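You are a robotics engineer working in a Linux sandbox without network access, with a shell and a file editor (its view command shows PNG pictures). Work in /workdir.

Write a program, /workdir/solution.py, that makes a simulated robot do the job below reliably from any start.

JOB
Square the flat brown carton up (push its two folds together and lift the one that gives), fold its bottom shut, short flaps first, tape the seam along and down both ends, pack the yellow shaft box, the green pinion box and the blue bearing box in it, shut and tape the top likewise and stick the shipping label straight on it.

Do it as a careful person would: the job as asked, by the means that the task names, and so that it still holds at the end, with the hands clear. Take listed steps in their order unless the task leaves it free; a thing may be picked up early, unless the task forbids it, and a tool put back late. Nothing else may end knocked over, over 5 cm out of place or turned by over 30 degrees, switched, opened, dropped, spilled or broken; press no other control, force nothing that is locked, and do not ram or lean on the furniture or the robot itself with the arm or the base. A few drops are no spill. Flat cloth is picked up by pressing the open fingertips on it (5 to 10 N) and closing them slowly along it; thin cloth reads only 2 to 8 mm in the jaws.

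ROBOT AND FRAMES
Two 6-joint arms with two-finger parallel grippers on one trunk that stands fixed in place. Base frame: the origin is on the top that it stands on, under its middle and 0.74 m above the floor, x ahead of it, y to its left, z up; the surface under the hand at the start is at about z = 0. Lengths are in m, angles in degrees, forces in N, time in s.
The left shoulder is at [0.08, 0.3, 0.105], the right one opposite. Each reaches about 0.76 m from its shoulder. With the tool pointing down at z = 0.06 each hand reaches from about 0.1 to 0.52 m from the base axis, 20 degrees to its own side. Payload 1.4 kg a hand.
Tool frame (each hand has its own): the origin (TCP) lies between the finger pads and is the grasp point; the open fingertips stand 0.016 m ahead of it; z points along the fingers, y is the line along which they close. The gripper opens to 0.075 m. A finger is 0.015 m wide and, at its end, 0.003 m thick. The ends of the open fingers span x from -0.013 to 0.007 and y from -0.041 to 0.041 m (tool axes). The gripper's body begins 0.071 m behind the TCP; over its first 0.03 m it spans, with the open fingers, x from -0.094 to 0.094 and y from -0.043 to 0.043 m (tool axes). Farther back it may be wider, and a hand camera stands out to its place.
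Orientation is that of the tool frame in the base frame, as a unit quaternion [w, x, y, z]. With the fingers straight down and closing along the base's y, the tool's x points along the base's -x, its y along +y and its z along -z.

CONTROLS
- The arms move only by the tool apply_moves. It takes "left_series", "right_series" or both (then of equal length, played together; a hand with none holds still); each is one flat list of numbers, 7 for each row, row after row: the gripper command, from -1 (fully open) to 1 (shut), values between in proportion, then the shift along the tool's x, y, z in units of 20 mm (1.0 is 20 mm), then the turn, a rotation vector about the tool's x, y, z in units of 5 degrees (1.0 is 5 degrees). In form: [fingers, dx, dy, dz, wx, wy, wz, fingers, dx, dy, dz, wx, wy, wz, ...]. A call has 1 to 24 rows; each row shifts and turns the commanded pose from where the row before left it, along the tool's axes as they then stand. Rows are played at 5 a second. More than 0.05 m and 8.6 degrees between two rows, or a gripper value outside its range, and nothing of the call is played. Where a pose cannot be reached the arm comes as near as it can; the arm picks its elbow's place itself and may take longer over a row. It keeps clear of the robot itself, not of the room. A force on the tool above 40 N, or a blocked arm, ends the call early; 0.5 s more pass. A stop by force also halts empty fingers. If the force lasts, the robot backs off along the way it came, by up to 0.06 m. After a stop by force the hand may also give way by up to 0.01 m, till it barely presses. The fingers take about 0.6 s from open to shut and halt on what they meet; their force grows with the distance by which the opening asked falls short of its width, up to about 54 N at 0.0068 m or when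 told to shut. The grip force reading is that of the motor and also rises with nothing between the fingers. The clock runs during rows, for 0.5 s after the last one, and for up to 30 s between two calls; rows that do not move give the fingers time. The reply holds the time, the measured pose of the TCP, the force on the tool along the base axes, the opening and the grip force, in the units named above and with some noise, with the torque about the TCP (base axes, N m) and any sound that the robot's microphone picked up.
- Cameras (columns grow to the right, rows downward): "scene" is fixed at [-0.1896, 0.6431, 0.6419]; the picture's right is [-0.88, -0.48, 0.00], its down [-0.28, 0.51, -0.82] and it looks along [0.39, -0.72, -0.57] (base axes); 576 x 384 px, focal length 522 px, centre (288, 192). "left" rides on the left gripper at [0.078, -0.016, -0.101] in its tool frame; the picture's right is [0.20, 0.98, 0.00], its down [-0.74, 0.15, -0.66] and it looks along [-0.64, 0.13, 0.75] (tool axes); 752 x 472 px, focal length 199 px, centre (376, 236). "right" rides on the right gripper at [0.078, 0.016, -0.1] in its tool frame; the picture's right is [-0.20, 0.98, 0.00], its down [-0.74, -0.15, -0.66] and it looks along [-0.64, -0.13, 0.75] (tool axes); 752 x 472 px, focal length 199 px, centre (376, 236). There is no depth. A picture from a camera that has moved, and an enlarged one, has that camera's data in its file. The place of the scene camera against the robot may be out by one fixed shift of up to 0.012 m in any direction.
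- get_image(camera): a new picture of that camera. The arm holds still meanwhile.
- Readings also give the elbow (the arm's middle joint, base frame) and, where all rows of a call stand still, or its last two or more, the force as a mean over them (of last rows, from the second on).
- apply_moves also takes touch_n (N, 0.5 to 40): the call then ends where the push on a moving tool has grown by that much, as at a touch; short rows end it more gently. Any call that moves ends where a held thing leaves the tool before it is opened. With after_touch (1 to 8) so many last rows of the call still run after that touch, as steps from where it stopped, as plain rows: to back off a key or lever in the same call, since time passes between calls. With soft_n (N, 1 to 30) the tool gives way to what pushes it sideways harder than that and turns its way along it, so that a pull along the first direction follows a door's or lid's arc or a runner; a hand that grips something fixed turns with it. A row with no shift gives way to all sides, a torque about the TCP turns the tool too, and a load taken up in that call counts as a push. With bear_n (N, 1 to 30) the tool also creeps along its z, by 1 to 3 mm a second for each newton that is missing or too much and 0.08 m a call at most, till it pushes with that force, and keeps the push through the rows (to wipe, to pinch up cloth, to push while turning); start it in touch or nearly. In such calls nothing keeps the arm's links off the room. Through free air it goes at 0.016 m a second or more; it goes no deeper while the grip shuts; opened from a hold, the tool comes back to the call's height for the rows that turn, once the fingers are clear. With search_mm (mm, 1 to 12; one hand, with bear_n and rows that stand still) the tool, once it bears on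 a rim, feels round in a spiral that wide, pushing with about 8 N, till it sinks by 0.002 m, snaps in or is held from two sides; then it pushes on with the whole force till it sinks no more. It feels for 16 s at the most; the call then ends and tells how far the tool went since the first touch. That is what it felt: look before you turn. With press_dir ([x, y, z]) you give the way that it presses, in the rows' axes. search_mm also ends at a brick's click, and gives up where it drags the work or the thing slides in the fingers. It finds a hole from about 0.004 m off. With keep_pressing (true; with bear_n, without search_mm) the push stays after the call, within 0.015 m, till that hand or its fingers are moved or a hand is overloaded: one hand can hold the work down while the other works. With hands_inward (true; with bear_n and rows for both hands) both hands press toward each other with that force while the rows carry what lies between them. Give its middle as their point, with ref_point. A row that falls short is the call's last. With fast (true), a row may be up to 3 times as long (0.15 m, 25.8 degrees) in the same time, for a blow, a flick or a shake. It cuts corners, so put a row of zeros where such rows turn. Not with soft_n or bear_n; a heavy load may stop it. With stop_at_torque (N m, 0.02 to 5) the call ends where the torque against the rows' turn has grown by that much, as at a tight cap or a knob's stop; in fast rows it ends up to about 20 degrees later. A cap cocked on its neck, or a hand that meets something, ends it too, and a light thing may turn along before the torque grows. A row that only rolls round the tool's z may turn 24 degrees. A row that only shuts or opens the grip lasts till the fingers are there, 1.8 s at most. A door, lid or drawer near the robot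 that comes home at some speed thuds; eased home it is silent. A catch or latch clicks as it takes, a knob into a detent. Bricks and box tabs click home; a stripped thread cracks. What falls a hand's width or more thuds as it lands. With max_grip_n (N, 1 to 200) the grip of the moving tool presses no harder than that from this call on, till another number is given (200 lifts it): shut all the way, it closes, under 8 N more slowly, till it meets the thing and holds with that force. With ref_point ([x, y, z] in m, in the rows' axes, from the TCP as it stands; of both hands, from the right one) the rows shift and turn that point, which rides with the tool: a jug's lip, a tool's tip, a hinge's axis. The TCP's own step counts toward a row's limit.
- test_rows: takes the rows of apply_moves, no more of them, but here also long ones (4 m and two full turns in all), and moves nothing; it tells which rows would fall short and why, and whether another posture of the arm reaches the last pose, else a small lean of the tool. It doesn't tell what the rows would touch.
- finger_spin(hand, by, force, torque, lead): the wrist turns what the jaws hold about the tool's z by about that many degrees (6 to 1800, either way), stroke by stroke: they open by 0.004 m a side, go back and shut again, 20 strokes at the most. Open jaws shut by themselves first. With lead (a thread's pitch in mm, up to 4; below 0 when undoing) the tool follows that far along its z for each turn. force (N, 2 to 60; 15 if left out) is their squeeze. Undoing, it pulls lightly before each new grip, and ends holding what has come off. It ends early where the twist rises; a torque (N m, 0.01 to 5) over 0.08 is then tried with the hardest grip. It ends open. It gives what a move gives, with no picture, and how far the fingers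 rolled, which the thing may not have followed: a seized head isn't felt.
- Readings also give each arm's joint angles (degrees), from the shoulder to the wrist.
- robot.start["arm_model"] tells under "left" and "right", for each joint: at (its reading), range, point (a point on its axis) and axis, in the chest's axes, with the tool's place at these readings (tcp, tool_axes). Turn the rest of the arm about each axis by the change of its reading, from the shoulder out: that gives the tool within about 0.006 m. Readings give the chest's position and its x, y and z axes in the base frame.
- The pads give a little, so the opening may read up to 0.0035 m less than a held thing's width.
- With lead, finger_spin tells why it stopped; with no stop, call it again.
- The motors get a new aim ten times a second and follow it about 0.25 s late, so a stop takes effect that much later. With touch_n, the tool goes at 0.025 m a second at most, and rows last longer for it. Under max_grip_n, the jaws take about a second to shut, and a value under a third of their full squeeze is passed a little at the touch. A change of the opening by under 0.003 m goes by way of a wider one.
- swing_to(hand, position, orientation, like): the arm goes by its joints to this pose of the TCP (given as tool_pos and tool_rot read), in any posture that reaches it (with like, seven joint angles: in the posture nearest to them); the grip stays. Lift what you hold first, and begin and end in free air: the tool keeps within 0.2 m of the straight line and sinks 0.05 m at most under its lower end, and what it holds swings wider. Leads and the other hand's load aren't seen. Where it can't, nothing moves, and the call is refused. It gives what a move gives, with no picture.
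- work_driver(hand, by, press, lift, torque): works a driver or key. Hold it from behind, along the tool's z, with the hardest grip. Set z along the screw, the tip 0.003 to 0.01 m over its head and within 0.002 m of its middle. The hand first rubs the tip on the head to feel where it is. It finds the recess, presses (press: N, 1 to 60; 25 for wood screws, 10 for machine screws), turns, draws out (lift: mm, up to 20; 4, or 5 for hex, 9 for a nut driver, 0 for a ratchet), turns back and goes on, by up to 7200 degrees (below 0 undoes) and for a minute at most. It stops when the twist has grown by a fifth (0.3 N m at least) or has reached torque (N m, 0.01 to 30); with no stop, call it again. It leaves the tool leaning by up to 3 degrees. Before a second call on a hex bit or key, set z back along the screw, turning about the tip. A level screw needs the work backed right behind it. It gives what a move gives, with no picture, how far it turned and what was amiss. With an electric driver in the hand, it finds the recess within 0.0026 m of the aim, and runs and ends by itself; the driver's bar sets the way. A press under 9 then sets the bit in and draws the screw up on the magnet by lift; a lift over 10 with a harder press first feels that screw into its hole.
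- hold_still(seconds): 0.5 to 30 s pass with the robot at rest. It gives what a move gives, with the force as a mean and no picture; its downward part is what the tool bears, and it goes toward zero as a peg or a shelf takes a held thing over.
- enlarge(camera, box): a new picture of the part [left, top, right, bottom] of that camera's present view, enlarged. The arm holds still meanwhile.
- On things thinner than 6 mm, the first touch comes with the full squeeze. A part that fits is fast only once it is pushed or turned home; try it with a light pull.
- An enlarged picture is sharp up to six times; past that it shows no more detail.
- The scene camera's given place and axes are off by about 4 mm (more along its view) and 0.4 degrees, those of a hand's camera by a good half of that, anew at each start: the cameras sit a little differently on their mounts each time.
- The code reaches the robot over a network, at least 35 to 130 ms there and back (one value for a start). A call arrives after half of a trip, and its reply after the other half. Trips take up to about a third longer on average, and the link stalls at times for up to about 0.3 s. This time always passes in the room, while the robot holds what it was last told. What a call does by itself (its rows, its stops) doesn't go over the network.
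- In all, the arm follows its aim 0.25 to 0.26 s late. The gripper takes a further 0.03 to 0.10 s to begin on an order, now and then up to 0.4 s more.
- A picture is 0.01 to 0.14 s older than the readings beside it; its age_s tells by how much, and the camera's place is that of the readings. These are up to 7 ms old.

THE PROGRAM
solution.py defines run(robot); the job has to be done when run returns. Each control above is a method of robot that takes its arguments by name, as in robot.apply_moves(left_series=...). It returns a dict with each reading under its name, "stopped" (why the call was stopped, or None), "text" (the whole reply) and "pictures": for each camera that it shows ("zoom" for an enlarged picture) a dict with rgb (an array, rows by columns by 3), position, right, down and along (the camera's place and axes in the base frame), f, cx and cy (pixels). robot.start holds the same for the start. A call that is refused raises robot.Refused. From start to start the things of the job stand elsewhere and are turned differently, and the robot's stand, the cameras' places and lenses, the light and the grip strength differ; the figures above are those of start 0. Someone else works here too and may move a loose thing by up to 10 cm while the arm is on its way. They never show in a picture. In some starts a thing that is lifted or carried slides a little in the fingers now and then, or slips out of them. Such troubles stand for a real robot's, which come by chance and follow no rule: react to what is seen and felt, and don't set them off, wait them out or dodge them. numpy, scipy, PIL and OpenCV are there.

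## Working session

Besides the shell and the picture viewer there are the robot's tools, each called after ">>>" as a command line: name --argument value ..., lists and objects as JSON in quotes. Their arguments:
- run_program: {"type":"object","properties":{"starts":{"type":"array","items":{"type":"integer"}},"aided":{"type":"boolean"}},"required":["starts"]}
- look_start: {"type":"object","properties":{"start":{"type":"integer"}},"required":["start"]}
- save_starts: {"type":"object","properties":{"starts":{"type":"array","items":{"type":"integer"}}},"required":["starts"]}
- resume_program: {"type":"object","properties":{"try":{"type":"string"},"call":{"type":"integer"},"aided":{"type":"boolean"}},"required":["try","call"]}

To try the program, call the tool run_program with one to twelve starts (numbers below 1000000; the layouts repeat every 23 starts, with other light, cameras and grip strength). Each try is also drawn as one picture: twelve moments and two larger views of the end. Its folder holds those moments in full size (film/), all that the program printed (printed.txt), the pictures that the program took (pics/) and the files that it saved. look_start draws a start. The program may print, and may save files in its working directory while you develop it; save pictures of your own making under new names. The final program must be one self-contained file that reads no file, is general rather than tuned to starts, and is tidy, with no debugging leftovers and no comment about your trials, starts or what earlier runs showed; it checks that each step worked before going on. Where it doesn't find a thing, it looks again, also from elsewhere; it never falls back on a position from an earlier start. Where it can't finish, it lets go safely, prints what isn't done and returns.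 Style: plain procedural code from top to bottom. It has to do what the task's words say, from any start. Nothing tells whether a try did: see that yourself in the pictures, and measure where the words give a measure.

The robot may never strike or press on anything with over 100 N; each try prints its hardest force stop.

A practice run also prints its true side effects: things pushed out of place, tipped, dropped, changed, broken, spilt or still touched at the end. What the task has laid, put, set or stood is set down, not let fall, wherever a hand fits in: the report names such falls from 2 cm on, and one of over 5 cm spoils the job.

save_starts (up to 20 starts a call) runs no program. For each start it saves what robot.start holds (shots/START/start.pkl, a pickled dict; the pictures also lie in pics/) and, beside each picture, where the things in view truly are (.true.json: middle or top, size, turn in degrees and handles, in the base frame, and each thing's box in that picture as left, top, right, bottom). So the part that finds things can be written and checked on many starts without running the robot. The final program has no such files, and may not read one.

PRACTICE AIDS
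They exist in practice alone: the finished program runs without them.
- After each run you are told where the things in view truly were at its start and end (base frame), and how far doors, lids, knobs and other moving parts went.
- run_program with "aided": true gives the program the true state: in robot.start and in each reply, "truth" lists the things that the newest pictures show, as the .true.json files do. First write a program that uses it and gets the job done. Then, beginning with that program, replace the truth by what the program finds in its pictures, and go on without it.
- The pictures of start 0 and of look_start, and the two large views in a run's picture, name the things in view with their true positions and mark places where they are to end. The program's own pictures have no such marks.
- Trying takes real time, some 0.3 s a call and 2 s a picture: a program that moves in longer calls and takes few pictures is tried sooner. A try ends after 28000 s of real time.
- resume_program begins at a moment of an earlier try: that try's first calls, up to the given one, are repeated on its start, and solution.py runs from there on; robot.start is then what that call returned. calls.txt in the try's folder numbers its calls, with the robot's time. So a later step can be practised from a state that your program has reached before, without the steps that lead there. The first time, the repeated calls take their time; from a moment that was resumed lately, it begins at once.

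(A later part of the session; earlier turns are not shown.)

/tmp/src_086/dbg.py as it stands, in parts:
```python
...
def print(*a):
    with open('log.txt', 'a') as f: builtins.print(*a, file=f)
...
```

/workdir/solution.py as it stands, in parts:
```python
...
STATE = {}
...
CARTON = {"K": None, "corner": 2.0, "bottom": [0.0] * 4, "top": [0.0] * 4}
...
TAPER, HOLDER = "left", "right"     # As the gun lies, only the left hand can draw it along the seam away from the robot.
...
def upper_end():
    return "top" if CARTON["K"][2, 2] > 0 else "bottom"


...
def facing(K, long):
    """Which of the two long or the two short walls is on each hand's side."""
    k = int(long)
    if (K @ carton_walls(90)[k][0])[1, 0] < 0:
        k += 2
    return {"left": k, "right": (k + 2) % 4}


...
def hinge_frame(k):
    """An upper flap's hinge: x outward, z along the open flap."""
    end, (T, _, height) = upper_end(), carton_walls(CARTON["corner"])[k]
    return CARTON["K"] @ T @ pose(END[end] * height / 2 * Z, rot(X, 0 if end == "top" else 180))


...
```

```bash
cd /workdir && ls -t exp | head -5 && cat exp/e33.py && cat mk.sh && cat src/dbgtail.py && grep -n "def mark" -A22 src/dbg.py; cat $(ls -t exp/*.py | head -1)
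```

```text
e36.py
e35.py
e34.py
e37.py
e33.py
STATE['patience']=2
#!/bin/bash
# usage: mk.sh exp.py [run call] -> solution.py = lib + debug + experiment (+ state saved at that call)
cd /workdir
cat $(cat parts.txt) src/dbg.py "$1" src/dbgtail.py > solution.py
if [ -n "$2" ]; then python3 - "$2" "$3" >> solution.py <<'P'
import sys,glob,pickle,base64,zlib
s=pickle.load(open(sorted(glob.glob(f'runs/{sys.argv[1]}*/snaps.pkl'))[-1],'rb'))[int(sys.argv[2])]
print('SAVED =',repr(base64.b64encode(zlib.compress(s)).decode()))
P
fi
python3 -c "import ast;ast.parse(open('/workdir/solution.py').read())"
date +%T

_run = run
SNAPS = {}
def snap(n):
    keep = {k: v for k, v in STATE.items() if k not in ('robot', 'reply', 'why', 'scene0', 'truth')}
    if 'scene' in keep: keep['scene'] = {k: v for k, v in keep['scene'].items() if np.size(v) < 50}
    SNAPS[n] = pickle.dumps({'n': n, 'STATE': keep, **{k: globals()[k] for k in ('AIM', 'TOLD', 'WEIGHT', 'GRIP', 'LOAD', 'WORLD', 'CARTON', 'PLACE', 'SEEN', 'CT', 'HOME', 'EYE', 'JOINT_ERROR', 'BASE_ERROR', 'CAMERA_ERROR', 'TINT') if k in globals()}})
class Counting:
    def __init__(s, robot, n): s.__dict__.update(robot=robot, n=n, start=robot.start, Refused=robot.Refused)
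    def __getattr__(s, name):
        def call(**k):
            s.n in SNAPS or snap(s.n); reply = getattr(s.robot, name)(**k); s.n += 1
            return reply
        return call
def mark(tag): STATE['tag'] = tag; print(f"== call {STATE['robot'].n}: {tag}")
def run(robot):
    import traceback, base64, zlib
    saved = pickle.loads(zlib.decompress(base64.b64decode(SAVED))) if 'SAVED' in globals() else None
    robot = Counting(robot, saved['n'] if saved else 0)
    if saved:
        connect(robot)
        for k, v in saved.items():
            if k != 'n': globals()[k].update(v)
        if 'TOLD' not in saved: TOLD.update({h: as_read(h, AIM[h]) for h in SIDE})
    try: _run(robot)
    except Exception: print(''.join([l for l in traceback.format_exc().splitlines(True) if '^^' not in l and '~~' not in l][-9:])[-1200:])
    snap(robot.n); mark('end')
    pickle.dump(REC, open('rec.pkl', 'wb')); pickle.dump(SNAPS, open('snaps.pkl', 'wb')); pickle.dump(PICS, open('pics.pkl', 'wb'))
STATE['patience']=2
def run(robot):
    for what, step in STEPS[FIRST:]:
        if not attempt(what, step): print('Not done'); return
        mark(what)
    print('Done.')
```

```bash
cd /workdir && cp solution.py final_088.py && cat > exp/e38.py <<'E'
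STATE['patience']=3
_options = flap_options
_crease = crease_long_flaps
def crease_long_flaps():
    global flap_options
    key = 'under' + upper_end()
    print('   crease', CARTON[upper_end()])
    if key not in STATE and upper_end() == 'top':
        STATE[key] = 1
        side = hinge_frame(facing(CARTON['K'], True)[HOLDER])
        most = 50 + (abs(CARTON['K'][0, 3]) * 1e5) % 12
        print('   under-crease', round(most))
        def flap_options(hinge, angles):
            if np.allclose(hinge, side):
                o, c, p = _options(hinge, np.minimum(angles, most)); p[8:] /= 2.3
                return o, c, p * 0.6
            return _options(hinge, angles)
    try: _crease()
    finally: flap_options = _options
E
./mk.sh exp/e38.py; python -m pyflakes solution.py | head
```

```text
17:02:51
python3.13: No module named pyflakes
```

>>> run_program --starts '[259,260,261,262,263,264,265,266,267,268,269,270]'

```text
start 259: the program ran to its end; ended at 375 s after 234 calls; force stops 0; side effects: spares carton back bottom is still touched; spares carton front bottom is still touched; spares gun is still touched; picture: runs/089_start259/film.png
truly, at the start (base frame, m): flat brown carton middle [0.219, 0.107, 0.002], turned 89.0 degrees; yellow shaft box middle [0.152, -0.094, 0.017], turned 153.0 degrees; flat brown carton inside top [0.264, 0.106, 0.089], turned 89.0 degrees; green pinion box middle [0.323, -0.15, 0.015], turned -67.0 degrees; blue bearing box middle [0.321, -0.063, 0.01], turned 118.0 degrees; shipping label middle [0.042, 0.5, 0.075], turned 90.0 degrees; flat brown carton back bottom flap middle [0.315, 0.275, 0.012], turned to 0.0 degrees (shut 90.0, open 0.0); flat brown carton back wall middle [0.222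, 0.276, 0.012], turned to 178.0 degrees (shut 90.0, open 0.0); flat brown carton front bottom flap middle [0.313, 0.105, 0.002], turned to 0.0 degrees (shut 90.0, open 0.0); flat brown carton left bottom flap middle [0.309, 0.07, 0.009], turned to 0.0 degrees (shut 90.0, open 0.0); flat brown carton back top flap middle [0.128, 0.278, 0.012], turned to 0.0 degrees (shut 90.0, open 0.0); flat brown carton left wall middle [0.219, 0.071, 0.009], turned to 2.0 degrees (shut 90.0, open 0.0); red tape gun middle [0.23, 0.586, 0.029], turned -82.0 degrees; flat brown carton front top flap middle [0.126, 0.108, 0.002], turned to 0.0 degrees (shut 90.0, open 0.0); flat brown carton left top flap middle [0.129, 0.073, 0.009], turned to 0.0 degrees (shut 90.0, open 0.0); label feeder middle [0.009, 0.5, 0.038], turned 90.0 degrees
truly, at the end (base frame, m): flat brown carton middle [0.288, -0.073, 0.136], turned 29.0 degrees; flat brown carton inside top [0.246, 0.003, 0.181], turned 29.0 degrees; shipping label middle [0.042, 0.5, 0.075], turned 90.0 degrees; flat brown carton right bottom flap middle [0.317, 0.044, 0.183], turned to 90.6 degrees (shut 90.0, open 0.0); red tape gun middle [0.077, -0.089, 0.307], turned -144.0 degrees; flat brown carton front bottom flap middle [0.267, -0.035, 0.187], turned to 90.2 degrees (shut 90.0, open 0.0); flat brown carton back bottom flap middle [0.23, 0.044, 0.187], turned to 90.3 degrees (shut 90.0, open 0.0); flat brown carton right wall middle [0.355, 0.064, 0.136], turned to 88.0 degrees (shut 90.0, open 0.0); flat brown carton left bottom flap middle [0.18, -0.034, 0.183], turned to 90.1 degrees (shut 90.0, open 0.0); flat brown carton front top flap middle [0.287, -0.072, 0.043], turned to 1.5 degrees (shut 90.0, open 0.0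); flat brown carton left wall middle [0.142, -0.054, 0.136], turned to 88.0 degrees (shut 90.0, open 0.0); flat brown carton left top flap middle [0.142, -0.054, 0.047], turned to 1.2 degrees (shut 90.0, open 0.0)
truly, parts that move: flat brown carton back bottom flap turns from 90 (shut) to 0 (open) degrees: 0 at the start, -1.5 to 90.3 on the way, 90.3 at the end; flat brown carton back wall turns from 90 (shut) to 0 (open) degrees: 178 at the start, 45 to 178 on the way, 92 at the end; flat brown carton front bottom flap turns from 90 (shut) to 0 (open) degrees: 0 at the start, -1.5 to 90.2 on the way, 90.2 at the end; flat brown carton left bottom flap turns from 90 (shut) to 0 (open) degrees: 0 at the start, 0 to 149.3 on the way, 90.1 at the end; flat brown carton back top flap turns from 90 (shut) to 0 (open) degrees: 0 at the start, -0.8 to 0.4 on the way, -0.7 at the end; flat brown carton left wall turns from 90 (shut) to 0 (open) degrees: 2 at the start, 2 to 135 on the way, 88 at the end; flat brown carton front top flap turns from 90 (shut) to 0 (open) degrees: 0 at the start, -0.1 to 1.7 on the way, 1.5 at the end; flat brown carton left top flap turns from 90 (shut) to 0 (open) degrees: 0 at the start, 0 to 2 on the way, 1.2 at the end

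start 260: the program ran to its end; ended at 389 s after 248 calls; force stops 0; side effects: spares carton back bottom is still touched; spares carton front bottom is still touched; spares gun is still touched; picture: runs/089_start260/film.png
truly, at the start (base frame, m): flat brown carton middle [0.235, 0.205, 0.002], turned 90.0 degrees; yellow shaft box middle [0.212, -0.026, 0.017], turned -76.0 degrees; flat brown carton inside top [0.28, 0.205, 0.089], turned 90.0 degrees; green pinion box middle [0.277, -0.183, 0.015], turned 127.0 degrees; blue bearing box middle [0.177, -0.158, 0.01], turned -85.0 degrees; shipping label middle [0.092, 0.6, 0.075], turned 90.0 degrees; flat brown carton back bottom flap middle [0.329, 0.375, 0.012], turned to 0.0 degrees (shut 90.0, open 0.0); flat brown carton front bottom flap middle [0.329, 0.205, 0.002], turned to 0.0 degrees (shut 90.0, open 0.0); flat brown carton left bottom flap middle [0.325, 0.17, 0.009], turned to 0.0 degrees (shut 90.0, open 0.0); flat brown carton back wall middle [0.235, 0.375, 0.012], turned to 178.0 degrees (shut 90.0, open 0.0); flat brown carton left wall middle [0.235, 0.17, 0.009], turned to 2.0 degrees (shut 90.0, open 0.0); flat brown carton back top flap middle [0.141, 0.375, 0.012], turned to 0.0 degrees (shut 90.0, open 0.0); flat brown carton front top flap middle [0.141, 0.205, 0.002], turned to 0.0 degrees (shut 90.0, open 0.0); flat brown carton left top flap middle [0.145, 0.17, 0.009], turned to 0.0 degrees (shut 90.0, open 0.0); red tape gun middle [0.28, 0.686, 0.029], turned -82.0 degrees
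truly, at the end (base frame, m): flat brown carton middle [0.285, -0.081, 0.136], turned 24.0 degrees; flat brown carton inside top [0.25, -0.002, 0.181], turned 24.0 degrees; shipping label middle [0.092, 0.6, 0.075], turned 90.0 degrees; flat brown carton right bottom flap middle [0.324, 0.032, 0.183], turned to 90.1 degrees (shut 90.0, open 0.0); red tape gun middle [0.069, -0.069, 0.302], turned -150.0 degrees; flat brown carton back bottom flap middle [0.238, 0.04, 0.187], turned to 90.3 degrees (shut 90.0, open 0.0); flat brown carton front bottom flap middle [0.268, -0.042, 0.187], turned to 90.3 degrees (shut 90.0, open 0.0); flat brown carton right wall middle [0.364, 0.048, 0.136], turned to 88.2 degrees (shut 90.0, open 0.0); flat brown carton left bottom flap middle [0.181, -0.034, 0.183], turned to 90.1 degrees (shut 90.0, open 0.0); flat brown carton right top flap middle [0.365, 0.048, 0.047], turned to -1.2 degrees (shut 90.0, open 0.0); flat brown carton front top flap middle [0.285, -0.08, 0.043], turned to 2.5 degrees (shut 90.0, open 0.0); flat brown carton left wall middle [0.141, -0.05, 0.136], turned to 88.2 degrees (shut 90.0, open 0.0)
truly, parts that move: flat brown carton back bottom flap turns from 90 (shut) to 0 (open) degrees: 0 at the start, 0 to 90.3 on the way, 90.3 at the end; flat brown carton front bottom flap turns from 90 (shut) to 0 (open) degrees: 0 at the start, 0 to 90.3 on the way, 90.3 at the end; flat brown carton left bottom flap turns from 90 (shut) to 0 (open) degrees: 0 at the start, 0 to 148 on the way, 90.1 at the end; flat brown carton back wall turns from 90 (shut) to 0 (open) degrees: 178 at the start, 45 to 178 on the way, 91.8 at the end; flat brown carton left wall turns from 90 (shut) to 0 (open) degrees: 2 at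 the start, 2 to 135 on the way, 88.2 at the end; flat brown carton back top flap turns from 90 (shut) to 0 (open) degrees: 0 at the start, -1.3 to 3.1 on the way, 0.1 at the end; flat brown carton front top flap turns from 90 (shut) to 0 (open) degrees: 0 at the start, 0 to 2.5 on the way, 2.5 at the end; flat brown carton left top flap turns from 90 (shut) to 0 (open) degrees: 0 at the start, 0 to 3.1 on the way, 1.2 at the end

start 261: the program ran to its end; ended at 368 s after 240 calls; force stops 0; side effects: spares carton back bottom is still touched; spares carton front bottom is still touched; spares gun is still touched; picture: runs/089_start261/film.png
truly, at the start (base frame, m): yellow shaft box middle [0.077, -0.152, 0.017], turned -17.0 degrees; flat brown carton inside top [0.28, 0.155, 0.089], turned 90.0 degrees; green pinion box middle [0.214, -0.155, 0.015], turned -161.0 degrees; blue bearing box middle [0.182, -0.001, 0.01], turned -172.0 degrees; shipping label middle [0.092, 0.55, 0.075], turned 90.0 degrees; flat brown carton back bottom flap middle [0.329, 0.325, 0.012], turned to 0.0 degrees (shut 90.0, open 0.0); flat brown carton front bottom flap middle [0.329, 0.155, 0.002], turned to 0.0 degrees (shut 90.0, open 0.0); flat brown carton back wall middle [0.235, 0.325, 0.012], turned to 178.0 degrees (shut 90.0, open 0.0); flat brown carton left bottom flap middle [0.325, 0.12, 0.009], turned to 0.0 degrees (shut 90.0, open 0.0); flat brown carton left wall middle [0.235, 0.12, 0.009], turned to 2.0 degrees (shut 90.0, open 0.0); flat brown carton back top flap middle [0.141, 0.325, 0.012], turned to 0.0 degrees (shut 90.0, open 0.0); flat brown carton front top flap middle [0.141, 0.155, 0.002], turned to 0.0 degrees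 (shut 90.0, open 0.0); flat brown carton left top flap middle [0.145, 0.12, 0.009], turned to 0.0 degrees (shut 90.0, open 0.0); red tape gun middle [0.28, 0.636, 0.029], turned -82.0 degrees; label feeder middle [0.059, 0.55, 0.038], turned 90.0 degrees
truly, at the end (base frame, m): flat brown carton middle [0.288, -0.082, 0.136], turned 25.0 degrees; yellow shaft box middle [0.254, -0.38, 0.017], turned -179.0 degrees; flat brown carton inside top [0.25, -0.004, 0.181], turned 25.0 degrees; green pinion box middle [0.288, -0.307, 0.015], turned -90.0 degrees; blue bearing box middle [0.358, -0.308, 0.01], turned 90.0 degrees; shipping label middle [0.092, 0.55, 0.075], turned 90.0 degrees; flat brown carton right bottom flap middle [0.324, 0.033, 0.182], turned to 91.5 degrees (shut 90.0, open 0.0); red tape gun middle [0.075, -0.079, 0.309], turned -149.0 degrees; flat brown carton back bottom flap middle [0.237, 0.038, 0.188], turned to 89.4 degrees (shut 90.0, open 0.0); flat brown carton front bottom flap middle [0.269, -0.043, 0.187], turned to 90.3 degrees (shut 90.0, open 0.0); flat brown carton right wall middle [0.363, 0.05, 0.136], turned to 87.9 degrees (shut 90.0, open 0.0); flat brown carton left bottom flap middle [0.183, -0.038, 0.183], turned to 90.0 degrees (shut 90.0, open 0.0); flat brown carton right top flap middle [0.364, 0.05, 0.046], turned to -0.7 degrees (shut 90.0, open 0.0); flat brown carton front top flap middle [0.287, -0.08, 0.043], turned to 3.0 degrees (shut 90.0, open 0.0)
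truly, parts that move: flat brown carton back bottom flap turns from 90 (shut) to 0 (open) degrees: 0 at the start, 0 to 89.4 on the way, 89.4 at the end; flat brown carton front bottom flap turns from 90 (shut) to 0 (open) degrees: 0 at the start, 0 to 90.3 on the way, 90.3 at the end; flat brown carton back wall turns from 90 (shut) to 0 (open) degrees: 178 at the start, 45 to 178 on the way, 92.1 at the end; flat brown carton left bottom flap turns from 90 (shut) to 0 (open) degrees: 0 at the start, 0 to 148 on the way, 90 at the end; flat brown carton left wall turns from 90 (shut) to 0 (open) degrees: 2 at the start, 2 to 135 on the way, 87.9 at the end; flat brown carton back top flap turns from 90 (shut) to 0 (open) degrees: 0 at the start, -1.3 to 2.6 on the way, -0.1 at the end; flat brown carton front top flap turns from 90 (shut) to 0 (open) degrees: 0 at the start, 0 to 3.2 on the way, 3 at the end; flat brown carton left top flap turns from 90 (shut) to 0 (open) degrees: 0 at the start, 0 to 3.6 on the way, 1.2 at the end

start 262: the program ran to its end; ended at 489 s after 285 calls; force stops 0; side effects: spares carton back bottom is still touched; spares carton front bottom is still touched; spares gun is still touched; picture: runs/089_start262/film.png
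truly, at the start (base frame, m): flat brown carton middle [0.235, 0.205, 0.002], turned 90.0 degrees; yellow shaft box middle [0.38, -0.093, 0.017], turned 98.0 degrees; flat brown carton inside top [0.28, 0.205, 0.089], turned 90.0 degrees; green pinion box middle [0.285, -0.07, 0.015], turned 102.0 degrees; blue bearing box middle [0.175, 0.026, 0.01], turned 40.0 degrees; shipping label middle [0.092, 0.6, 0.075], turned 90.0 degrees; flat brown carton back bottom flap middle [0.329, 0.375, 0.012], turned to 0.0 degrees (shut 90.0, open 0.0); flat brown carton front bottom flap middle [0.329, 0.205, 0.002], turned to 0.0 degrees (shut 90.0, open 0.0); flat brown carton left bottom flap middle [0.325, 0.17, 0.009], turned to 0.0 degrees (shut 90.0, open 0.0); flat brown carton back wall middle [0.235, 0.375, 0.012], turned to 178.0 degrees (shut 90.0, open 0.0); flat brown carton left wall middle [0.235, 0.17, 0.009], turned to 2.0 degrees (shut 90.0, open 0.0); flat brown carton back top flap middle [0.141, 0.375, 0.012], turned to 0.0 degrees (shut 90.0, open 0.0); flat brown carton front top flap middle [0.141, 0.205, 0.002], turned to 0.0 degrees (shut 90.0, open 0.0); flat brown carton left top flap middle [0.145, 0.17, 0.009], turned to 0.0 degrees (shut 90.0, open 0.0); red tape gun middle [0.28, 0.686, 0.029], turned -82.0 degrees
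truly, at the end (base frame, m): flat brown carton middle [0.287, -0.065, 0.136], turned 30.0 degrees; flat brown carton inside top [0.244, 0.01, 0.181], turned 30.0 degrees; shipping label middle [0.092, 0.6, 0.075], turned 90.0 degrees; flat brown carton right bottom flap middle [0.313, 0.051, 0.183], turned to 90.4 degrees (shut 90.0, open 0.0); red tape gun middle [0.092, -0.076, 0.308], turned -150.0 degrees; flat brown carton front bottom flap middle [0.265, -0.028, 0.187], turned to 90.3 degrees (shut 90.0, open 0.0); flat brown carton back bottom flap middle [0.226, 0.05, 0.187], turned to 90.0 degrees (shut 90.0, open 0.0); flat brown carton right wall middle [0.351, 0.072, 0.136], turned to 88.4 degrees (shut 90.0, open 0.0); flat brown carton back wall middle [0.204, 0.088, 0.136], turned to 91.6 degrees (shut 90.0, open 0.0); flat brown carton left bottom flap middle [0.178, -0.029, 0.183], turned to 90.0 degrees (shut 90.0, open 0.0); flat brown carton right top flap middle [0.352, 0.072, 0.047], turned to -0.9 degrees (shut 90.0, open 0.0); flat brown carton front top flap middle [0.286, -0.064, 0.043], turned to 1.6 degrees (shut 90.0, open 0.0); flat brown carton left wall middle [0.14, -0.049, 0.136], turned to 88.4 degrees (shut 90.0, open 0.0); flat brown carton left top flap middle [0.141, -0.049, 0.047], turned to 1.2 degrees (shut 90.0, open 0.0)
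truly, parts that move: flat brown carton back bottom flap turns from 90 (shut) to 0 (open) degrees: 0 at the start, 0 to 90.2 on the way, 90 at the end; flat brown carton front bottom flap turns from 90 (shut) to 0 (open) degrees: 0 at the start, 0 to 90.3 on the way, 90.3 at the end; flat brown carton left bottom flap turns from 90 (shut) to 0 (open) degrees: 0 at the start, 0 to 147.3 on the way, 90 at the end; flat brown carton back wall turns from 90 (shut) to 0 (open) degrees: 178 at the start, 45 to 178 on the way, 91.6 at the end; flat brown carton left wall turns from 90 (shut) to 0 (open) degrees: 2 at the start, 2 to 135 on the way, 88.4 at the end; flat brown carton back top flap turns from 90 (shut) to 0 (open) degrees: 0 at the start, -1 to 2.7 on the way, -0.1 at the end; flat brown carton front top flap turns from 90 (shut) to 0 (open) degrees: 0 at the start, 0 to 1.6 on the way, 1.6 at the end; flat brown carton left top flap turns from 90 (shut) to 0 (open) degrees: 0 at the start, 0 to 3.1 on the way, 1.2 at the end

start 263: the program ran to its end; ended at 408 s after 255 calls; force stops 0; side effects: spares carton back bottom is still touched; spares carton front bottom is still touched; spares gun is still touched; picture: runs/089_start263/film.png
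truly, at the start (base frame, m): yellow shaft box middle [0.13, -0.134, 0.017], turned -11.0 degrees; flat brown carton inside top [0.28, 0.155, 0.089], turned 90.0 degrees; green pinion box middle [0.375, -0.13, 0.015], turned 85.0 degrees; shipping label middle [0.092, 0.55, 0.075], turned 90.0 degrees; flat brown carton back bottom flap middle [0.329, 0.325, 0.012], turned to 0.0 degrees (shut 90.0, open 0.0); flat brown carton front bottom flap middle [0.329, 0.155, 0.002], turned to 0.0 degrees (shut 90.0, open 0.0); flat brown carton back wall middle [0.235, 0.325, 0.012], turned to 178.0 degrees (shut 90.0, open 0.0); flat brown carton left bottom flap middle [0.325, 0.12, 0.009], turned to 0.0 degrees (shut 90.0, open 0.0); flat brown carton left wall middle [0.235, 0.12, 0.009], turned to 2.0 degrees (shut 90.0, open 0.0); flat brown carton back top flap middle [0.141, 0.325, 0.012], turned to 0.0 degrees (shut 90.0, open 0.0); flat brown carton front top flap middle [0.141, 0.155, 0.002], turned to 0.0 degrees (shut 90.0, open 0.0); flat brown carton left top flap middle [0.145, 0.12, 0.009], turned to 0.0 degrees (shut 90.0, open 0.0); red tape gun middle [0.28, 0.636, 0.029], turned -82.0 degrees; label feeder middle [0.059, 0.55, 0.038], turned 90.0 degrees
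truly, at the end (base frame, m): flat brown carton middle [0.287, -0.073, 0.136], turned 26.0 degrees; flat brown carton inside top [0.248, 0.005, 0.181], turned 26.0 degrees; shipping label middle [0.092, 0.55, 0.075], turned 90.0 degrees; flat brown carton right bottom flap middle [0.32, 0.041, 0.183], turned to 90.9 degrees (shut 90.0, open 0.0); red tape gun middle [0.094, -0.082, 0.309], turned -156.0 degrees; flat brown carton front bottom flap middle [0.268, -0.034, 0.187], turned to 90.2 degrees (shut 90.0, open 0.0); flat brown carton back bottom flap middle [0.232, 0.045, 0.187], turned to 90.3 degrees (shut 90.0, open 0.0); flat brown carton right wall middle [0.359, 0.06, 0.136], turned to 88.8 degrees (shut 90.0, open 0.0); flat brown carton back wall middle [0.212, 0.084, 0.136], turned to 91.2 degrees (shut 90.0, open 0.0); flat brown carton left bottom flap middle [0.18, -0.03, 0.183], turned to 90.0 degrees (shut 90.0, open 0.0); flat brown carton right top flap middle [0.359, 0.06, 0.047], turned to -0.6 degrees (shut 90.0, open 0.0); flat brown carton front top flap middle [0.286, -0.072, 0.043], turned to 2.1 degrees (shut 90.0, open 0.0); flat brown carton left wall middle [0.14, -0.049, 0.136], turned to 88.8 degrees (shut 90.0, open 0.0); flat brown carton left top flap middle [0.141, -0.048, 0.047], turned to 1.2 degrees (shut 90.0, open 0.0)
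truly, parts that move: flat brown carton back bottom flap turns from 90 (shut) to 0 (open) degrees: 0 at the start, 0 to 90.3 on the way, 90.3 at the end; flat brown carton front bottom flap turns from 90 (shut) to 0 (open) degrees: 0 at the start, 0 to 90.2 on the way, 90.2 at the end; flat brown carton back wall turns from 90 (shut) to 0 (open) degrees: 178 at the start, 45 to 178 on the way, 91.2 at the end; flat brown carton left bottom flap turns from 90 (shut) to 0 (open) degrees: 0 at the start, 0 to 147.2 on the way, 90 at the end; flat brown carton left wall turns from 90 (shut) to 0 (open) degrees: 2 at the start, 2 to 135 on the way, 88.8 at the end; flat brown carton back top flap turns from 90 (shut) to 0 (open) degrees: 0 at the start, -1.5 to 2.3 on the way, -0.3 at the end; flat brown carton front top flap turns from 90 (shut) to 0 (open) degrees: 0 at the start, -0.3 to 2.4 on the way, 2.1 at the end; flat brown carton left top flap turns from 90 (shut) to 0 (open) degrees: 0 at the start, 0 to 1.4 on the way, 1.2 at the end

start 264: the program ran to its end; ended at 371 s after 234 calls; force stops 0; side effects: spares carton back bottom is still touched; spares carton front bottom is still touched; spares gun is still touched; picture: runs/089_start264/film.png
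truly, at the start (base frame, m): yellow shaft box middle [0.23, -0.067, 0.017], turned 133.0 degrees; flat brown carton inside top [0.23, 0.155, 0.089], turned 90.0 degrees; green pinion box middle [0.283, -0.255, 0.015], turned -67.0 degrees; blue bearing box middle [0.162, -0.211, 0.01], turned 132.0 degrees; shipping label middle [0.042, 0.55, 0.075], turned 90.0 degrees; flat brown carton back bottom flap middle [0.279, 0.325, 0.012], turned to 0.0 degrees (shut 90.0, open 0.0); flat brown carton front bottom flap middle [0.279, 0.155, 0.002], turned to 0.0 degrees (shut 90.0, open 0.0); flat brown carton back wall middle [0.185, 0.325, 0.012], turned to 178.0 degrees (shut 90.0, open 0.0); flat brown carton left bottom flap middle [0.275, 0.12, 0.009], turned to 0.0 degrees (shut 90.0, open 0.0); flat brown carton left wall middle [0.185, 0.12, 0.009], turned to 2.0 degrees (shut 90.0, open 0.0); flat brown carton back top flap middle [0.091, 0.325, 0.012], turned to 0.0 degrees (shut 90.0, open 0.0); flat brown carton front top flap middle [0.091, 0.155, 0.002], turned to 0.0 degrees (shut 90.0, open 0.0); flat brown carton left top flap middle [0.095, 0.12, 0.009], turned to 0.0 degrees (shut 90.0, open 0.0); red tape gun middle [0.23, 0.636, 0.029], turned -82.0 degrees
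truly, at the end (base frame, m): flat brown carton middle [0.29, -0.071, 0.136], turned 29.0 degrees; yellow shaft box middle [0.255, -0.38, 0.017], turned 0.0 degrees; flat brown carton inside top [0.248, 0.005, 0.181], turned 29.0 degrees; green pinion box middle [0.287, -0.306, 0.015], turned 0.0 degrees; blue bearing box middle [0.208, -0.307, 0.01], turned 180.0 degrees; shipping label middle [0.042, 0.55, 0.075], turned 90.0 degrees; flat brown carton right bottom flap middle [0.319, 0.045, 0.183], turned to 90.3 degrees (shut 90.0, open 0.0); red tape gun middle [0.088, -0.077, 0.31], turned -153.0 degrees; flat brown carton back bottom flap middle [0.233, 0.046, 0.187], turned to 90.3 degrees (shut 90.0, open 0.0); flat brown carton right wall middle [0.358, 0.065, 0.136], turned to 87.9 degrees (shut 90.0, open 0.0); flat brown carton front bottom flap middle [0.269, -0.033, 0.187], turned to 89.7 degrees (shut 90.0, open 0.0); flat brown carton left bottom flap middle [0.183, -0.033, 0.183], turned to 90.0 degrees (shut 90.0, open 0.0); flat brown carton right top flap middle [0.358, 0.065, 0.047], turned to -0.8 degrees (shut 90.0, open 0.0); flat brown carton front top flap middle [0.289, -0.07, 0.043], turned to 2.1 degrees (shut 90.0, open 0.0)
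truly, parts that move: flat brown carton back bottom flap turns from 90 (shut) to 0 (open) degrees: 0 at the start, -1.5 to 90.3 on the way, 90.3 at the end; flat brown carton front bottom flap turns from 90 (shut) to 0 (open) degrees: 0 at the start, -1.5 to 89.7 on the way, 89.7 at the end; flat brown carton back wall turns from 90 (shut) to 0 (open) degrees: 178 at the start, 45 to 178 on the way, 92.1 at the end; flat brown carton left bottom flap turns from 90 (shut) to 0 (open) degrees: 0 at the start, 0 to 148.9 on the way, 90 at the end; flat brown carton left wall turns from 90 (shut) to 0 (open) degrees: 2 at the start, 2 to 135 on the way, 87.9 at the end; flat brown carton back top flap turns from 90 (shut) to 0 (open) degrees: 0 at the start, -0.7 to 2.4 on the way, -0.2 at the end; flat brown carton front top flap turns from 90 (shut) to 0 (open) degrees: 0 at the start, 0 to 2.1 on the way, 2.1 at the end; flat brown carton left top flap turns from 90 (shut) to 0 (open) degrees: 0 at the start, 0 to 2.8 on the way, 1.2 at the end

start 265: the program ran to its end; ended at 497 s after 316 calls; force stops 0; side effects: spares carton back bottom is still touched; spares carton front bottom is still touched; spares gun is still touched; picture: runs/089_start265/film.png
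truly, at the start (base frame, m): yellow shaft box middle [0.287, 0.074, 0.017], turned 4.0 degrees; flat brown carton inside top [0.167, -0.148, 0.089], turned -107.0 degrees; green pinion box middle [0.115, 0.106, 0.015], turned -97.0 degrees; blue bearing box middle [0.237, 0.246, 0.01], turned -160.0 degrees; shipping label middle [0.309, -0.507, 0.075], turned -126.0 degrees; flat brown carton back top flap middle [0.251, -0.35, 0.012], turned to 0.0 degrees (shut 90.0, open 0.0); flat brown carton front top flap middle [0.299, -0.188, 0.002], turned to 0.0 degrees (shut 90.0, open 0.0); flat brown carton back wall middle [0.161, -0.324, 0.012], turned to 178.0 degrees (shut 90.0, open 0.0); flat brown carton left top flap middle [0.306, -0.153, 0.009], turned to 0.0 degrees (shut 90.0, open 0.0); leaflet middle [0.478, -0.202, 0.133], turned -87.0 degrees; flat brown carton left wall middle [0.22, -0.127, 0.009], turned to 2.0 degrees (shut 90.0, open 0.0); label feeder middle [0.336, -0.526, 0.038], turned -126.0 degrees; flat brown carton back bottom flap middle [0.071, -0.297, 0.012], turned to 0.0 degrees (shut 90.0, open 0.0); flat brown carton front bottom flap middle [0.12, -0.134, 0.002], turned to 0.0 degrees (shut 90.0, open 0.0); flat brown carton left bottom flap middle [0.133, -0.101, 0.009], turned to 0.0 degrees (shut 90.0, open 0.0); red tape gun middle [0.131, -0.615, 0.029], turned 103.0 degrees
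truly, at the end (base frame, m): flat brown carton middle [0.191, 0.09, 0.136], turned -152.0 degrees; yellow shaft box middle [0.255, 0.381, 0.017], turned 0.0 degrees; flat brown carton inside top [0.232, 0.013, 0.181], turned -152.0 degrees; blue bearing box middle [0.221, 0.307, 0.01], turned -180.0 degrees; shipping label middle [0.309, -0.507, 0.075], turned -126.0 degrees; flat brown carton left bottom flap middle [0.3, 0.05, 0.183], turned to 90.4 degrees (shut 90.0, open 0.0); red tape gun middle [0.068, -0.065, 0.305], turned -157.0 degrees; flat brown carton back bottom flap middle [0.249, -0.027, 0.187], turned to 90.3 degrees (shut 90.0, open 0.0); flat brown carton front bottom flap middle [0.211, 0.052, 0.187], turned to 90.3 degrees (shut 90.0, open 0.0); flat brown carton back wall middle [0.269, -0.065, 0.136], turned to 91.2 degrees (shut 90.0, open 0.0); flat brown carton right bottom flap middle [0.161, -0.025, 0.183], turned to 90.1 degrees (shut 90.0, open 0.0); flat brown carton right wall middle [0.123, -0.045, 0.136], turned to 88.8 degrees (shut 90.0, open 0.0); flat brown carton front top flap middle [0.191, 0.09, 0.043], turned to -0.7 degrees (shut 90.0, open 0.0); flat brown carton right top flap middle [0.122, -0.045, 0.047], turned to -0.0 degrees (shut 90.0, open 0.0); leaflet middle [0.506, -0.202, 0.133], turned -84.0 degrees
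truly, parts that move: flat brown carton back top flap turns from 90 (shut) to 0 (open) degrees: 0 at the start, 0 to 2.4 on the way, 2.4 at the end; flat brown carton front top flap turns from 90 (shut) to 0 (open) degrees: 0 at the start, -0.7 to 1.1 on the way, -0.7 at the end; flat brown carton back wall turns from 90 (shut) to 0 (open) degrees: 178 at the start, 45 to 178 on the way, 91.2 at the end; flat brown carton left top flap turns from 90 (shut) to 0 (open) degrees: 0 at the start, 0 to 0 on the way, 0 at the end; flat brown carton left wall turns from 90 (shut) to 0 (open) degrees: 2 at the start, 2 to 135 on the way, 88.8 at the end; flat brown carton back bottom flap turns from 90 (shut) to 0 (open) degrees: 0 at the start, -1.5 to 90.3 on the way, 90.3 at the end; flat brown carton front bottom flap turns from 90 (shut) to 0 (open) degrees: 0 at the start, -1.5 to 90.3 on the way, 90.3 at the end; flat brown carton left bottom flap turns from 90 (shut) to 0 (open) degrees: 0 at the start, 0 to 153.1 on the way, 90.4 at the end

start 266: the program ran to its end; ended at 364 s after 230 calls; force stops 0; side effects: spares carton back bottom is still touched; spares carton front bottom is still touched; spares gun is still touched; picture: runs/089_start266/film.png
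truly, at the start (base frame, m): flat brown carton middle [0.185, 0.155, 0.002], turned 90.0 degrees; yellow shaft box middle [0.288, -0.213, 0.017], turned 74.0 degrees; flat brown carton inside top [0.23, 0.155, 0.089], turned 90.0 degrees; green pinion box middle [0.194, -0.046, 0.015], turned 143.0 degrees; blue bearing box middle [0.135, -0.189, 0.01], turned -52.0 degrees; shipping label middle [0.042, 0.55, 0.075], turned 90.0 degrees; flat brown carton back bottom flap middle [0.279, 0.325, 0.012], turned to 0.0 degrees (shut 90.0, open 0.0); flat brown carton front bottom flap middle [0.279, 0.155, 0.002], turned to 0.0 degrees (shut 90.0, open 0.0); flat brown carton back wall middle [0.185, 0.325, 0.012], turned to 178.0 degrees (shut 90.0, open 0.0); flat brown carton left bottom flap middle [0.275, 0.12, 0.009], turned to 0.0 degrees (shut 90.0, open 0.0); flat brown carton left wall middle [0.185, 0.12, 0.009], turned to 2.0 degrees (shut 90.0, open 0.0); flat brown carton back top flap middle [0.091, 0.325, 0.012], turned to 0.0 degrees (shut 90.0, open 0.0); flat brown carton front top flap middle [0.091, 0.155, 0.002], turned to 0.0 degrees (shut 90.0, open 0.0); red tape gun middle [0.23, 0.636, 0.029], turned -82.0 degrees; flat brown carton left top flap middle [0.095, 0.12, 0.009], turned to 0.0 degrees (shut 90.0, open 0.0)
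truly, at the end (base frame, m): flat brown carton middle [0.287, -0.089, 0.136], turned 25.0 degrees; yellow shaft box middle [0.259, -0.382, 0.017], turned 1.0 degrees; flat brown carton inside top [0.25, -0.011, 0.181], turned 25.0 degrees; green pinion box middle [0.288, -0.307, 0.015], turned 91.0 degrees; blue bearing box middle [0.208, -0.304, 0.01], turned 1.0 degrees; shipping label middle [0.042, 0.55, 0.075], turned 90.0 degrees; flat brown carton right bottom flap middle [0.324, 0.025, 0.183], turned to 89.8 degrees (shut 90.0, open 0.0); red tape gun middle [0.09, -0.071, 0.309], turned -153.0 degrees; flat brown carton back bottom flap middle [0.238, 0.032, 0.187], turned to 90.1 degrees (shut 90.0, open 0.0); flat brown carton right wall middle [0.364, 0.042, 0.136], turned to 87.7 degrees (shut 90.0, open 0.0); flat brown carton front bottom flap middle [0.268, -0.05, 0.187], turned to 90.1 degrees (shut 90.0, open 0.0); flat brown carton left bottom flap middle [0.182, -0.044, 0.183], turned to 89.8 degrees (shut 90.0, open 0.0); flat brown carton right top flap middle [0.364, 0.042, 0.046], turned to -0.0 degrees (shut 90.0, open 0.0); flat brown carton front top flap middle [0.285, -0.087, 0.043], turned to 3.5 degrees (shut 90.0, open 0.0); flat brown carton left wall middle [0.142, -0.06, 0.136], turned to 87.7 degrees (shut 90.0, open 0.0); flat brown carton left top flap middle [0.143, -0.06, 0.047], turned to 1.2 degrees (shut 90.0, open 0.0)
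truly, parts that move: flat brown carton back bottom flap turns from 90 (shut) to 0 (open) degrees: 0 at the start, 0 to 90.1 on the way, 90.1 at the end; flat brown carton front bottom flap turns from 90 (shut) to 0 (open) degrees: 0 at the start, 0 to 90.1 on the way, 90.1 at the end; flat brown carton back wall turns from 90 (shut) to 0 (open) degrees: 178 at the start, 45 to 178 on the way, 92.3 at the end; flat brown carton left bottom flap turns from 90 (shut) to 0 (open) degrees: 0 at the start, 0 to 147.9 on the way, 89.8 at the end; flat brown carton left wall turns from 90 (shut) to 0 (open) degrees: 2 at the start, 2 to 135 on the way, 87.7 at the end; flat brown carton back top flap turns from 90 (shut) to 0 (open) degrees: 0 at the start, -0.8 to 0.7 on the way, -0.2 at the end; flat brown carton front top flap turns from 90 (shut) to 0 (open) degrees: 0 at the start, 0 to 3.5 on the way, 3.5 at the end; flat brown carton left top flap turns from 90 (shut) to 0 (open) degrees: 0 at the start, 0 to 2.5 on the way, 1.2 at the end

start 267: the program ran to its end; ended at 370 s after 234 calls; force stops 0; side effects: spares carton back bottom is still touched; spares carton front bottom is still touched; spares gun is still touched; picture: runs/089_start267/film.png
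truly, at the start (base frame, m): flat brown carton middle [0.185, 0.155, 0.002], turned 90.0 degrees; yellow shaft box middle [0.157, -0.061, 0.017], turned -165.0 degrees; flat brown carton inside top [0.23, 0.155, 0.089], turned 90.0 degrees; green pinion box middle [0.156, -0.228, 0.015], turned -81.0 degrees; blue bearing box middle [0.285, -0.07, 0.01], turned 96.0 degrees; shipping label middle [0.042, 0.55, 0.075], turned 90.0 degrees; flat brown carton back bottom flap middle [0.279, 0.325, 0.012], turned to 0.0 degrees (shut 90.0, open 0.0); flat brown carton front bottom flap middle [0.279, 0.155, 0.002], turned to 0.0 degrees (shut 90.0, open 0.0); flat brown carton back wall middle [0.185, 0.325, 0.012], turned to 178.0 degrees (shut 90.0, open 0.0); flat brown carton left bottom flap middle [0.275, 0.12, 0.009], turned to 0.0 degrees (shut 90.0, open 0.0); flat brown carton left wall middle [0.185, 0.12, 0.009], turned to 2.0 degrees (shut 90.0, open 0.0); flat brown carton back top flap middle [0.091, 0.325, 0.012], turned to 0.0 degrees (shut 90.0, open 0.0); flat brown carton front top flap middle [0.091, 0.155, 0.002], turned to 0.0 degrees (shut 90.0, open 0.0); red tape gun middle [0.23, 0.636, 0.029], turned -82.0 degrees; flat brown carton left top flap middle [0.095, 0.12, 0.009], turned to 0.0 degrees (shut 90.0, open 0.0)
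truly, at the end (base frame, m): flat brown carton middle [0.291, -0.067, 0.136], turned 28.0 degrees; flat brown carton inside top [0.25, 0.01, 0.181], turned 28.0 degrees; green pinion box middle [0.281, -0.306, 0.015], turned 0.0 degrees; blue bearing box middle [0.206, -0.308, 0.01], turned 0.0 degrees; shipping label middle [0.042, 0.55, 0.075], turned 90.0 degrees; flat brown carton right bottom flap middle [0.319, 0.047, 0.183], turned to 89.8 degrees (shut 90.0, open 0.0); red tape gun middle [0.074, -0.07, 0.313], turned -139.0 degrees; flat brown carton back bottom flap middle [0.229, 0.048, 0.188], turned to 88.5 degrees (shut 90.0, open 0.0); flat brown carton front bottom flap middle [0.271, -0.029, 0.188], turned to 88.3 degrees (shut 90.0, open 0.0); flat brown carton left bottom flap middle [0.181, -0.028, 0.183], turned to 89.6 degrees (shut 90.0, open 0.0); flat brown carton front top flap middle [0.29, -0.065, 0.043], turned to 2.9 degrees (shut 90.0, open 0.0); flat brown carton left wall middle [0.143, -0.048, 0.136], turned to 89.9 degrees (shut 90.0, open 0.0)
truly, parts that move: flat brown carton back bottom flap turns from 90 (shut) to 0 (open) degrees: 0 at the start, -1.5 to 88.5 on the way, 88.5 at the end; flat brown carton front bottom flap turns from 90 (shut) to 0 (open) degrees: 0 at the start, -1.5 to 88.3 on the way, 88.3 at the end; flat brown carton back wall turns from 90 (shut) to 0 (open) degrees: 178 at the start, 45 to 178 on the way, 90.1 at the end; flat brown carton left bottom flap turns from 90 (shut) to 0 (open) degrees: 0 at the start, 0 to 143.1 on the way, 89.6 at the end; flat brown carton left wall turns from 90 (shut) to 0 (open) degrees: 2 at the start, 2 to 135 on the way, 89.9 at the end; flat brown carton back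 top flap turns from 90 (shut) to 0 (open) degrees: 0 at the start, -1.2 to 1.5 on the way, 0.9 at the end; flat brown carton front top flap turns from 90 (shut) to 0 (open) degrees: 0 at the start, -0.7 to 2.9 on the way, 2.9 at the end; flat brown carton left top flap turns from 90 (shut) to 0 (open) degrees: 0 at the start, 0 to 2.6 on the way, 1.2 at the end

start 268: the program ran to its end; ended at 410 s after 262 calls; force stops 0; side effects: spares carton back bottom is still touched; spares carton front bottom is still touched; spares gun is still touched; picture: runs/089_start268/film.png
truly, at the start (base frame, m): yellow shaft box middle [0.323, 0.015, 0.017], turned 2.0 degrees; flat brown carton inside top [0.28, 0.205, 0.089], turned 90.0 degrees; green pinion box middle [0.379, -0.182, 0.015], turned -117.0 degrees; blue bearing box middle [0.176, -0.156, 0.01], turned -129.0 degrees; shipping label middle [0.092, 0.6, 0.075], turned 90.0 degrees; flat brown carton back bottom flap middle [0.329, 0.375, 0.012], turned to 0.0 degrees (shut 90.0, open 0.0); flat brown carton front bottom flap middle [0.329, 0.205, 0.002], turned to 0.0 degrees (shut 90.0, open 0.0); flat brown carton left bottom flap middle [0.325, 0.17, 0.009], turned to 0.0 degrees (shut 90.0, open 0.0); flat brown carton back wall middle [0.235, 0.375, 0.012], turned to 178.0 degrees (shut 90.0, open 0.0); flat brown carton left wall middle [0.235, 0.17, 0.009], turned to 2.0 degrees (shut 90.0, open 0.0); flat brown carton back top flap middle [0.141, 0.375, 0.012], turned to 0.0 degrees (shut 90.0, open 0.0); flat brown carton front top flap middle [0.141, 0.205, 0.002], turned to 0.0 degrees (shut 90.0, open 0.0); flat brown carton left top flap middle [0.145, 0.17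, 0.009], turned to 0.0 degrees (shut 90.0, open 0.0); red tape gun middle [0.28, 0.686, 0.029], turned -82.0 degrees
truly, at the end (base frame, m): flat brown carton middle [0.287, -0.072, 0.136], turned 29.0 degrees; yellow shaft box middle [0.25, -0.382, 0.017], turned 0.0 degrees; flat brown carton inside top [0.245, 0.004, 0.181], turned 29.0 degrees; green pinion box middle [0.287, -0.308, 0.015], turned 0.0 degrees; blue bearing box middle [0.358, -0.31, 0.01], turned -90.0 degrees; shipping label middle [0.092, 0.6, 0.075], turned 90.0 degrees; flat brown carton right bottom flap middle [0.316, 0.045, 0.183], turned to 90.5 degrees (shut 90.0, open 0.0); red tape gun middle [0.078, -0.078, 0.309], turned -145.0 degrees; flat brown carton back bottom flap middle [0.229, 0.045, 0.187], turned to 90.3 degrees (shut 90.0, open 0.0); flat brown carton front bottom flap middle [0.267, -0.034, 0.187], turned to 90.3 degrees (shut 90.0, open 0.0); flat brown carton right wall middle [0.355, 0.065, 0.136], turned to 88.1 degrees (shut 90.0, open 0.0); flat brown carton left bottom flap middle [0.18, -0.033, 0.183], turned to 90.0 degrees (shut 90.0, open 0.0); flat brown carton right top flap middle [0.355, 0.065, 0.047], turned to -0.0 degrees (shut 90.0, open 0.0); flat brown carton front top flap middle [0.287, -0.07, 0.043], turned to 2.3 degrees (shut 90.0, open 0.0)
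truly, parts that move: flat brown carton back bottom flap turns from 90 (shut) to 0 (open) degrees: 0 at the start, 0 to 90.3 on the way, 90.3 at the end; flat brown carton front bottom flap turns from 90 (shut) to 0 (open) degrees: 0 at the start, 0 to 90.3 on the way, 90.3 at the end; flat brown carton left bottom flap turns from 90 (shut) to 0 (open) degrees: 0 at the start, 0 to 148.3 on the way, 90 at the end; flat brown carton back wall turns from 90 (shut) to 0 (open) degrees: 178 at the start, 45 to 178 on the way, 91.9 at the end; flat brown carton left wall turns from 90 (shut) to 0 (open) degrees: 2 at the start, 2 to 135 on the way, 88.1 at the end; flat brown carton back top flap turns from 90 (shut) to 0 (open) degrees: 0 at the start, -0.8 to 1.2 on the way, 0 at the end; flat brown carton front top flap turns from 90 (shut) to 0 (open) degrees: 0 at the start, -0.9 to 2.3 on the way, 2.3 at the end; flat brown carton left top flap turns from 90 (shut) to 0 (open) degrees: 0 at the start, 0 to 2.2 on the way, 1.2 at the end

start 269: the program ran to its end; ended at 414 s after 247 calls; force stops 0; side effects: spares carton front bottom is still touched; spares gun is still touched; spares carton back bottom is still touched; picture: runs/089_start269/film.png
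truly, at the start (base frame, m): flat brown carton middle [0.185, 0.155, 0.002], turned 90.0 degrees; yellow shaft box middle [0.186, -0.221, 0.017], turned -93.0 degrees; flat brown carton inside top [0.23, 0.155, 0.089], turned 90.0 degrees; green pinion box middle [0.11, -0.139, 0.015], turned 66.0 degrees; blue bearing box middle [0.257, -0.051, 0.01], turned 169.0 degrees; shipping label middle [0.042, 0.55, 0.075], turned 90.0 degrees; flat brown carton back bottom flap middle [0.279, 0.325, 0.012], turned to 0.0 degrees (shut 90.0, open 0.0); flat brown carton front bottom flap middle [0.279, 0.155, 0.002], turned to 0.0 degrees (shut 90.0, open 0.0); flat brown carton back wall middle [0.185, 0.325, 0.012], turned to 178.0 degrees (shut 90.0, open 0.0); flat brown carton left bottom flap middle [0.275, 0.12, 0.009], turned to 0.0 degrees (shut 90.0, open 0.0); flat brown carton left wall middle [0.185, 0.12, 0.009], turned to 2.0 degrees (shut 90.0, open 0.0); flat brown carton back top flap middle [0.091, 0.325, 0.012], turned to 0.0 degrees (shut 90.0, open 0.0); flat brown carton front top flap middle [0.091, 0.155, 0.002], turned to 0.0 degrees (shut 90.0, open 0.0); red tape gun middle [0.23, 0.636, 0.029], turned -82.0 degrees; flat brown carton left top flap middle [0.095, 0.12, 0.009], turned to 0.0 degrees (shut 90.0, open 0.0)
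truly, at the end (base frame, m): flat brown carton middle [0.289, -0.079, 0.136], turned 29.0 degrees; flat brown carton inside top [0.247, -0.003, 0.181], turned 29.0 degrees; blue bearing box middle [0.207, -0.309, 0.01], turned 0.0 degrees; shipping label middle [0.042, 0.55, 0.075], turned 90.0 degrees; flat brown carton right bottom flap middle [0.318, 0.038, 0.184], turned to 89.4 degrees (shut 90.0, open 0.0); flat brown carton front bottom flap middle [0.268, -0.041, 0.189], turned to 87.0 degrees (shut 90.0, open 0.0); red tape gun middle [0.078, -0.088, 0.31], turned -137.0 degrees; flat brown carton right wall middle [0.356, 0.058, 0.136], turned to 87.8 degrees (shut 90.0, open 0.0); flat brown carton back bottom flap middle [0.226, 0.047, 0.215], turned to 49.1 degrees (shut 90.0, open 0.0); flat brown carton left bottom flap middle [0.182, -0.041, 0.183], turned to 89.7 degrees (shut 90.0, open 0.0); flat brown carton back wall middle [0.21, 0.076, 0.137], turned to 92.2 degrees (shut 90.0, open 0.0); flat brown carton front top flap middle [0.288, -0.076, 0.043], turned to 4.3 degrees (shut 90.0, open 0.0)
truly, parts that move: flat brown carton back bottom flap turns from 90 (shut) to 0 (open) degrees: 0 at the start, 0 to 87.2 on the way, 49.1 at the end; flat brown carton front bottom flap turns from 90 (shut) to 0 (open) degrees: 0 at the start, 0 to 87 on the way, 87 at the end; flat brown carton back wall turns from 90 (shut) to 0 (open) degrees: 178 at the start, 45 to 178 on the way, 92.2 at the end; flat brown carton left bottom flap turns from 90 (shut) to 0 (open) degrees: 0 at the start, 0 to 148.1 on the way, 89.7 at the end; flat brown carton left wall turns from 90 (shut) to 0 (open) degrees: 2 at the start, 2 to 135 on the way, 87.8 at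 the end; flat brown carton back top flap turns from 90 (shut) to 0 (open) degrees: 0 at the start, -0.8 to 1.2 on the way, 0.8 at the end; flat brown carton front top flap turns from 90 (shut) to 0 (open) degrees: 0 at the start, -0.2 to 4.4 on the way, 4.3 at the end; flat brown carton left top flap turns from 90 (shut) to 0 (open) degrees: 0 at the start, 0 to 1.4 on the way, 1.2 at the end

start 270: the program ran to its end; ended at 409 s after 247 calls; force stops 0; side effects: spares carton back bottom is still touched; spares carton front bottom is still touched; spares gun is still touched; picture: runs/089_start270/film.png
truly, at the start (base frame, m): flat brown carton middle [0.185, 0.155, 0.002], turned 90.0 degrees; yellow shaft box middle [0.15, -0.211, 0.017], turned 100.0 degrees; flat brown carton inside top [0.23, 0.155, 0.089], turned 90.0 degrees; green pinion box middle [0.253, -0.086, 0.015], turned 151.0 degrees; blue bearing box middle [0.152, -0.046, 0.01], turned 171.0 degrees; shipping label middle [0.042, 0.55, 0.075], turned 90.0 degrees; flat brown carton back bottom flap middle [0.279, 0.325, 0.012], turned to 0.0 degrees (shut 90.0, open 0.0); flat brown carton front bottom flap middle [0.279, 0.155, 0.002], turned to 0.0 degrees (shut 90.0, open 0.0); flat brown carton back wall middle [0.185, 0.325, 0.012], turned to 178.0 degrees (shut 90.0, open 0.0); flat brown carton left bottom flap middle [0.275, 0.12, 0.009], turned to 0.0 degrees (shut 90.0, open 0.0); flat brown carton left wall middle [0.185, 0.12, 0.009], turned to 2.0 degrees (shut 90.0, open 0.0); flat brown carton back top flap middle [0.091, 0.325, 0.012], turned to 0.0 degrees (shut 90.0, open 0.0); flat brown carton front top flap middle [0.091, 0.155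, 0.002], turned to 0.0 degrees (shut 90.0, open 0.0); flat brown carton left top flap middle [0.095, 0.12, 0.009], turned to 0.0 degrees (shut 90.0, open 0.0); red tape gun middle [0.23, 0.636, 0.029], turned -82.0 degrees
truly, at the end (base frame, m): flat brown carton middle [0.289, -0.074, 0.136], turned 28.0 degrees; flat brown carton inside top [0.248, 0.003, 0.181], turned 28.0 degrees; blue bearing box middle [0.207, -0.305, 0.01], turned 0.0 degrees; shipping label middle [0.042, 0.55, 0.075], turned 90.0 degrees; flat brown carton right bottom flap middle [0.319, 0.042, 0.182], turned to 91.2 degrees (shut 90.0, open 0.0); red tape gun middle [0.083, -0.077, 0.312], turned -146.0 degrees; flat brown carton back bottom flap middle [0.232, 0.044, 0.187], turned to 90.3 degrees (shut 90.0, open 0.0); flat brown carton front bottom flap middle [0.269, -0.036, 0.187], turned to 90.3 degrees (shut 90.0, open 0.0); flat brown carton right wall middle [0.358, 0.061, 0.136], turned to 88.2 degrees (shut 90.0, open 0.0); flat brown carton left bottom flap middle [0.181, -0.034, 0.183], turned to 90.0 degrees (shut 90.0, open 0.0); flat brown carton right top flap middle [0.359, 0.061, 0.047], turned to -1.0 degrees (shut 90.0, open 0.0); flat brown carton front top flap middle [0.288, -0.073, 0.043], turned to 2.1 degrees (shut 90.0, open 0.0)
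truly, parts that move: flat brown carton back bottom flap turns from 90 (shut) to 0 (open) degrees: 0 at the start, -1.2 to 90.3 on the way, 90.3 at the end; flat brown carton front bottom flap turns from 90 (shut) to 0 (open) degrees: 0 at the start, -1 to 90.3 on the way, 90.3 at the end; flat brown carton back wall turns from 90 (shut) to 0 (open) degrees: 178 at the start, 45 to 178 on the way, 91.8 at the end; flat brown carton left bottom flap turns from 90 (shut) to 0 (open) degrees: 0 at the start, 0 to 147.7 on the way, 90 at the end; flat brown carton left wall turns from 90 (shut) to 0 (open) degrees: 2 at the start, 2 to 135 on the way, 88.2 at the end; flat brown carton back top flap turns from 90 (shut) to 0 (open) degrees: 0 at the start, -0.5 to 3 on the way, -0.5 at the end; flat brown carton front top flap turns from 90 (shut) to 0 (open) degrees: 0 at the start, 0 to 2.1 on the way, 2.1 at the end; flat brown carton left top flap turns from 90 (shut) to 0 (open) degrees: 0 at the start, 0 to 1.3 on the way, 1.2 at the end
```

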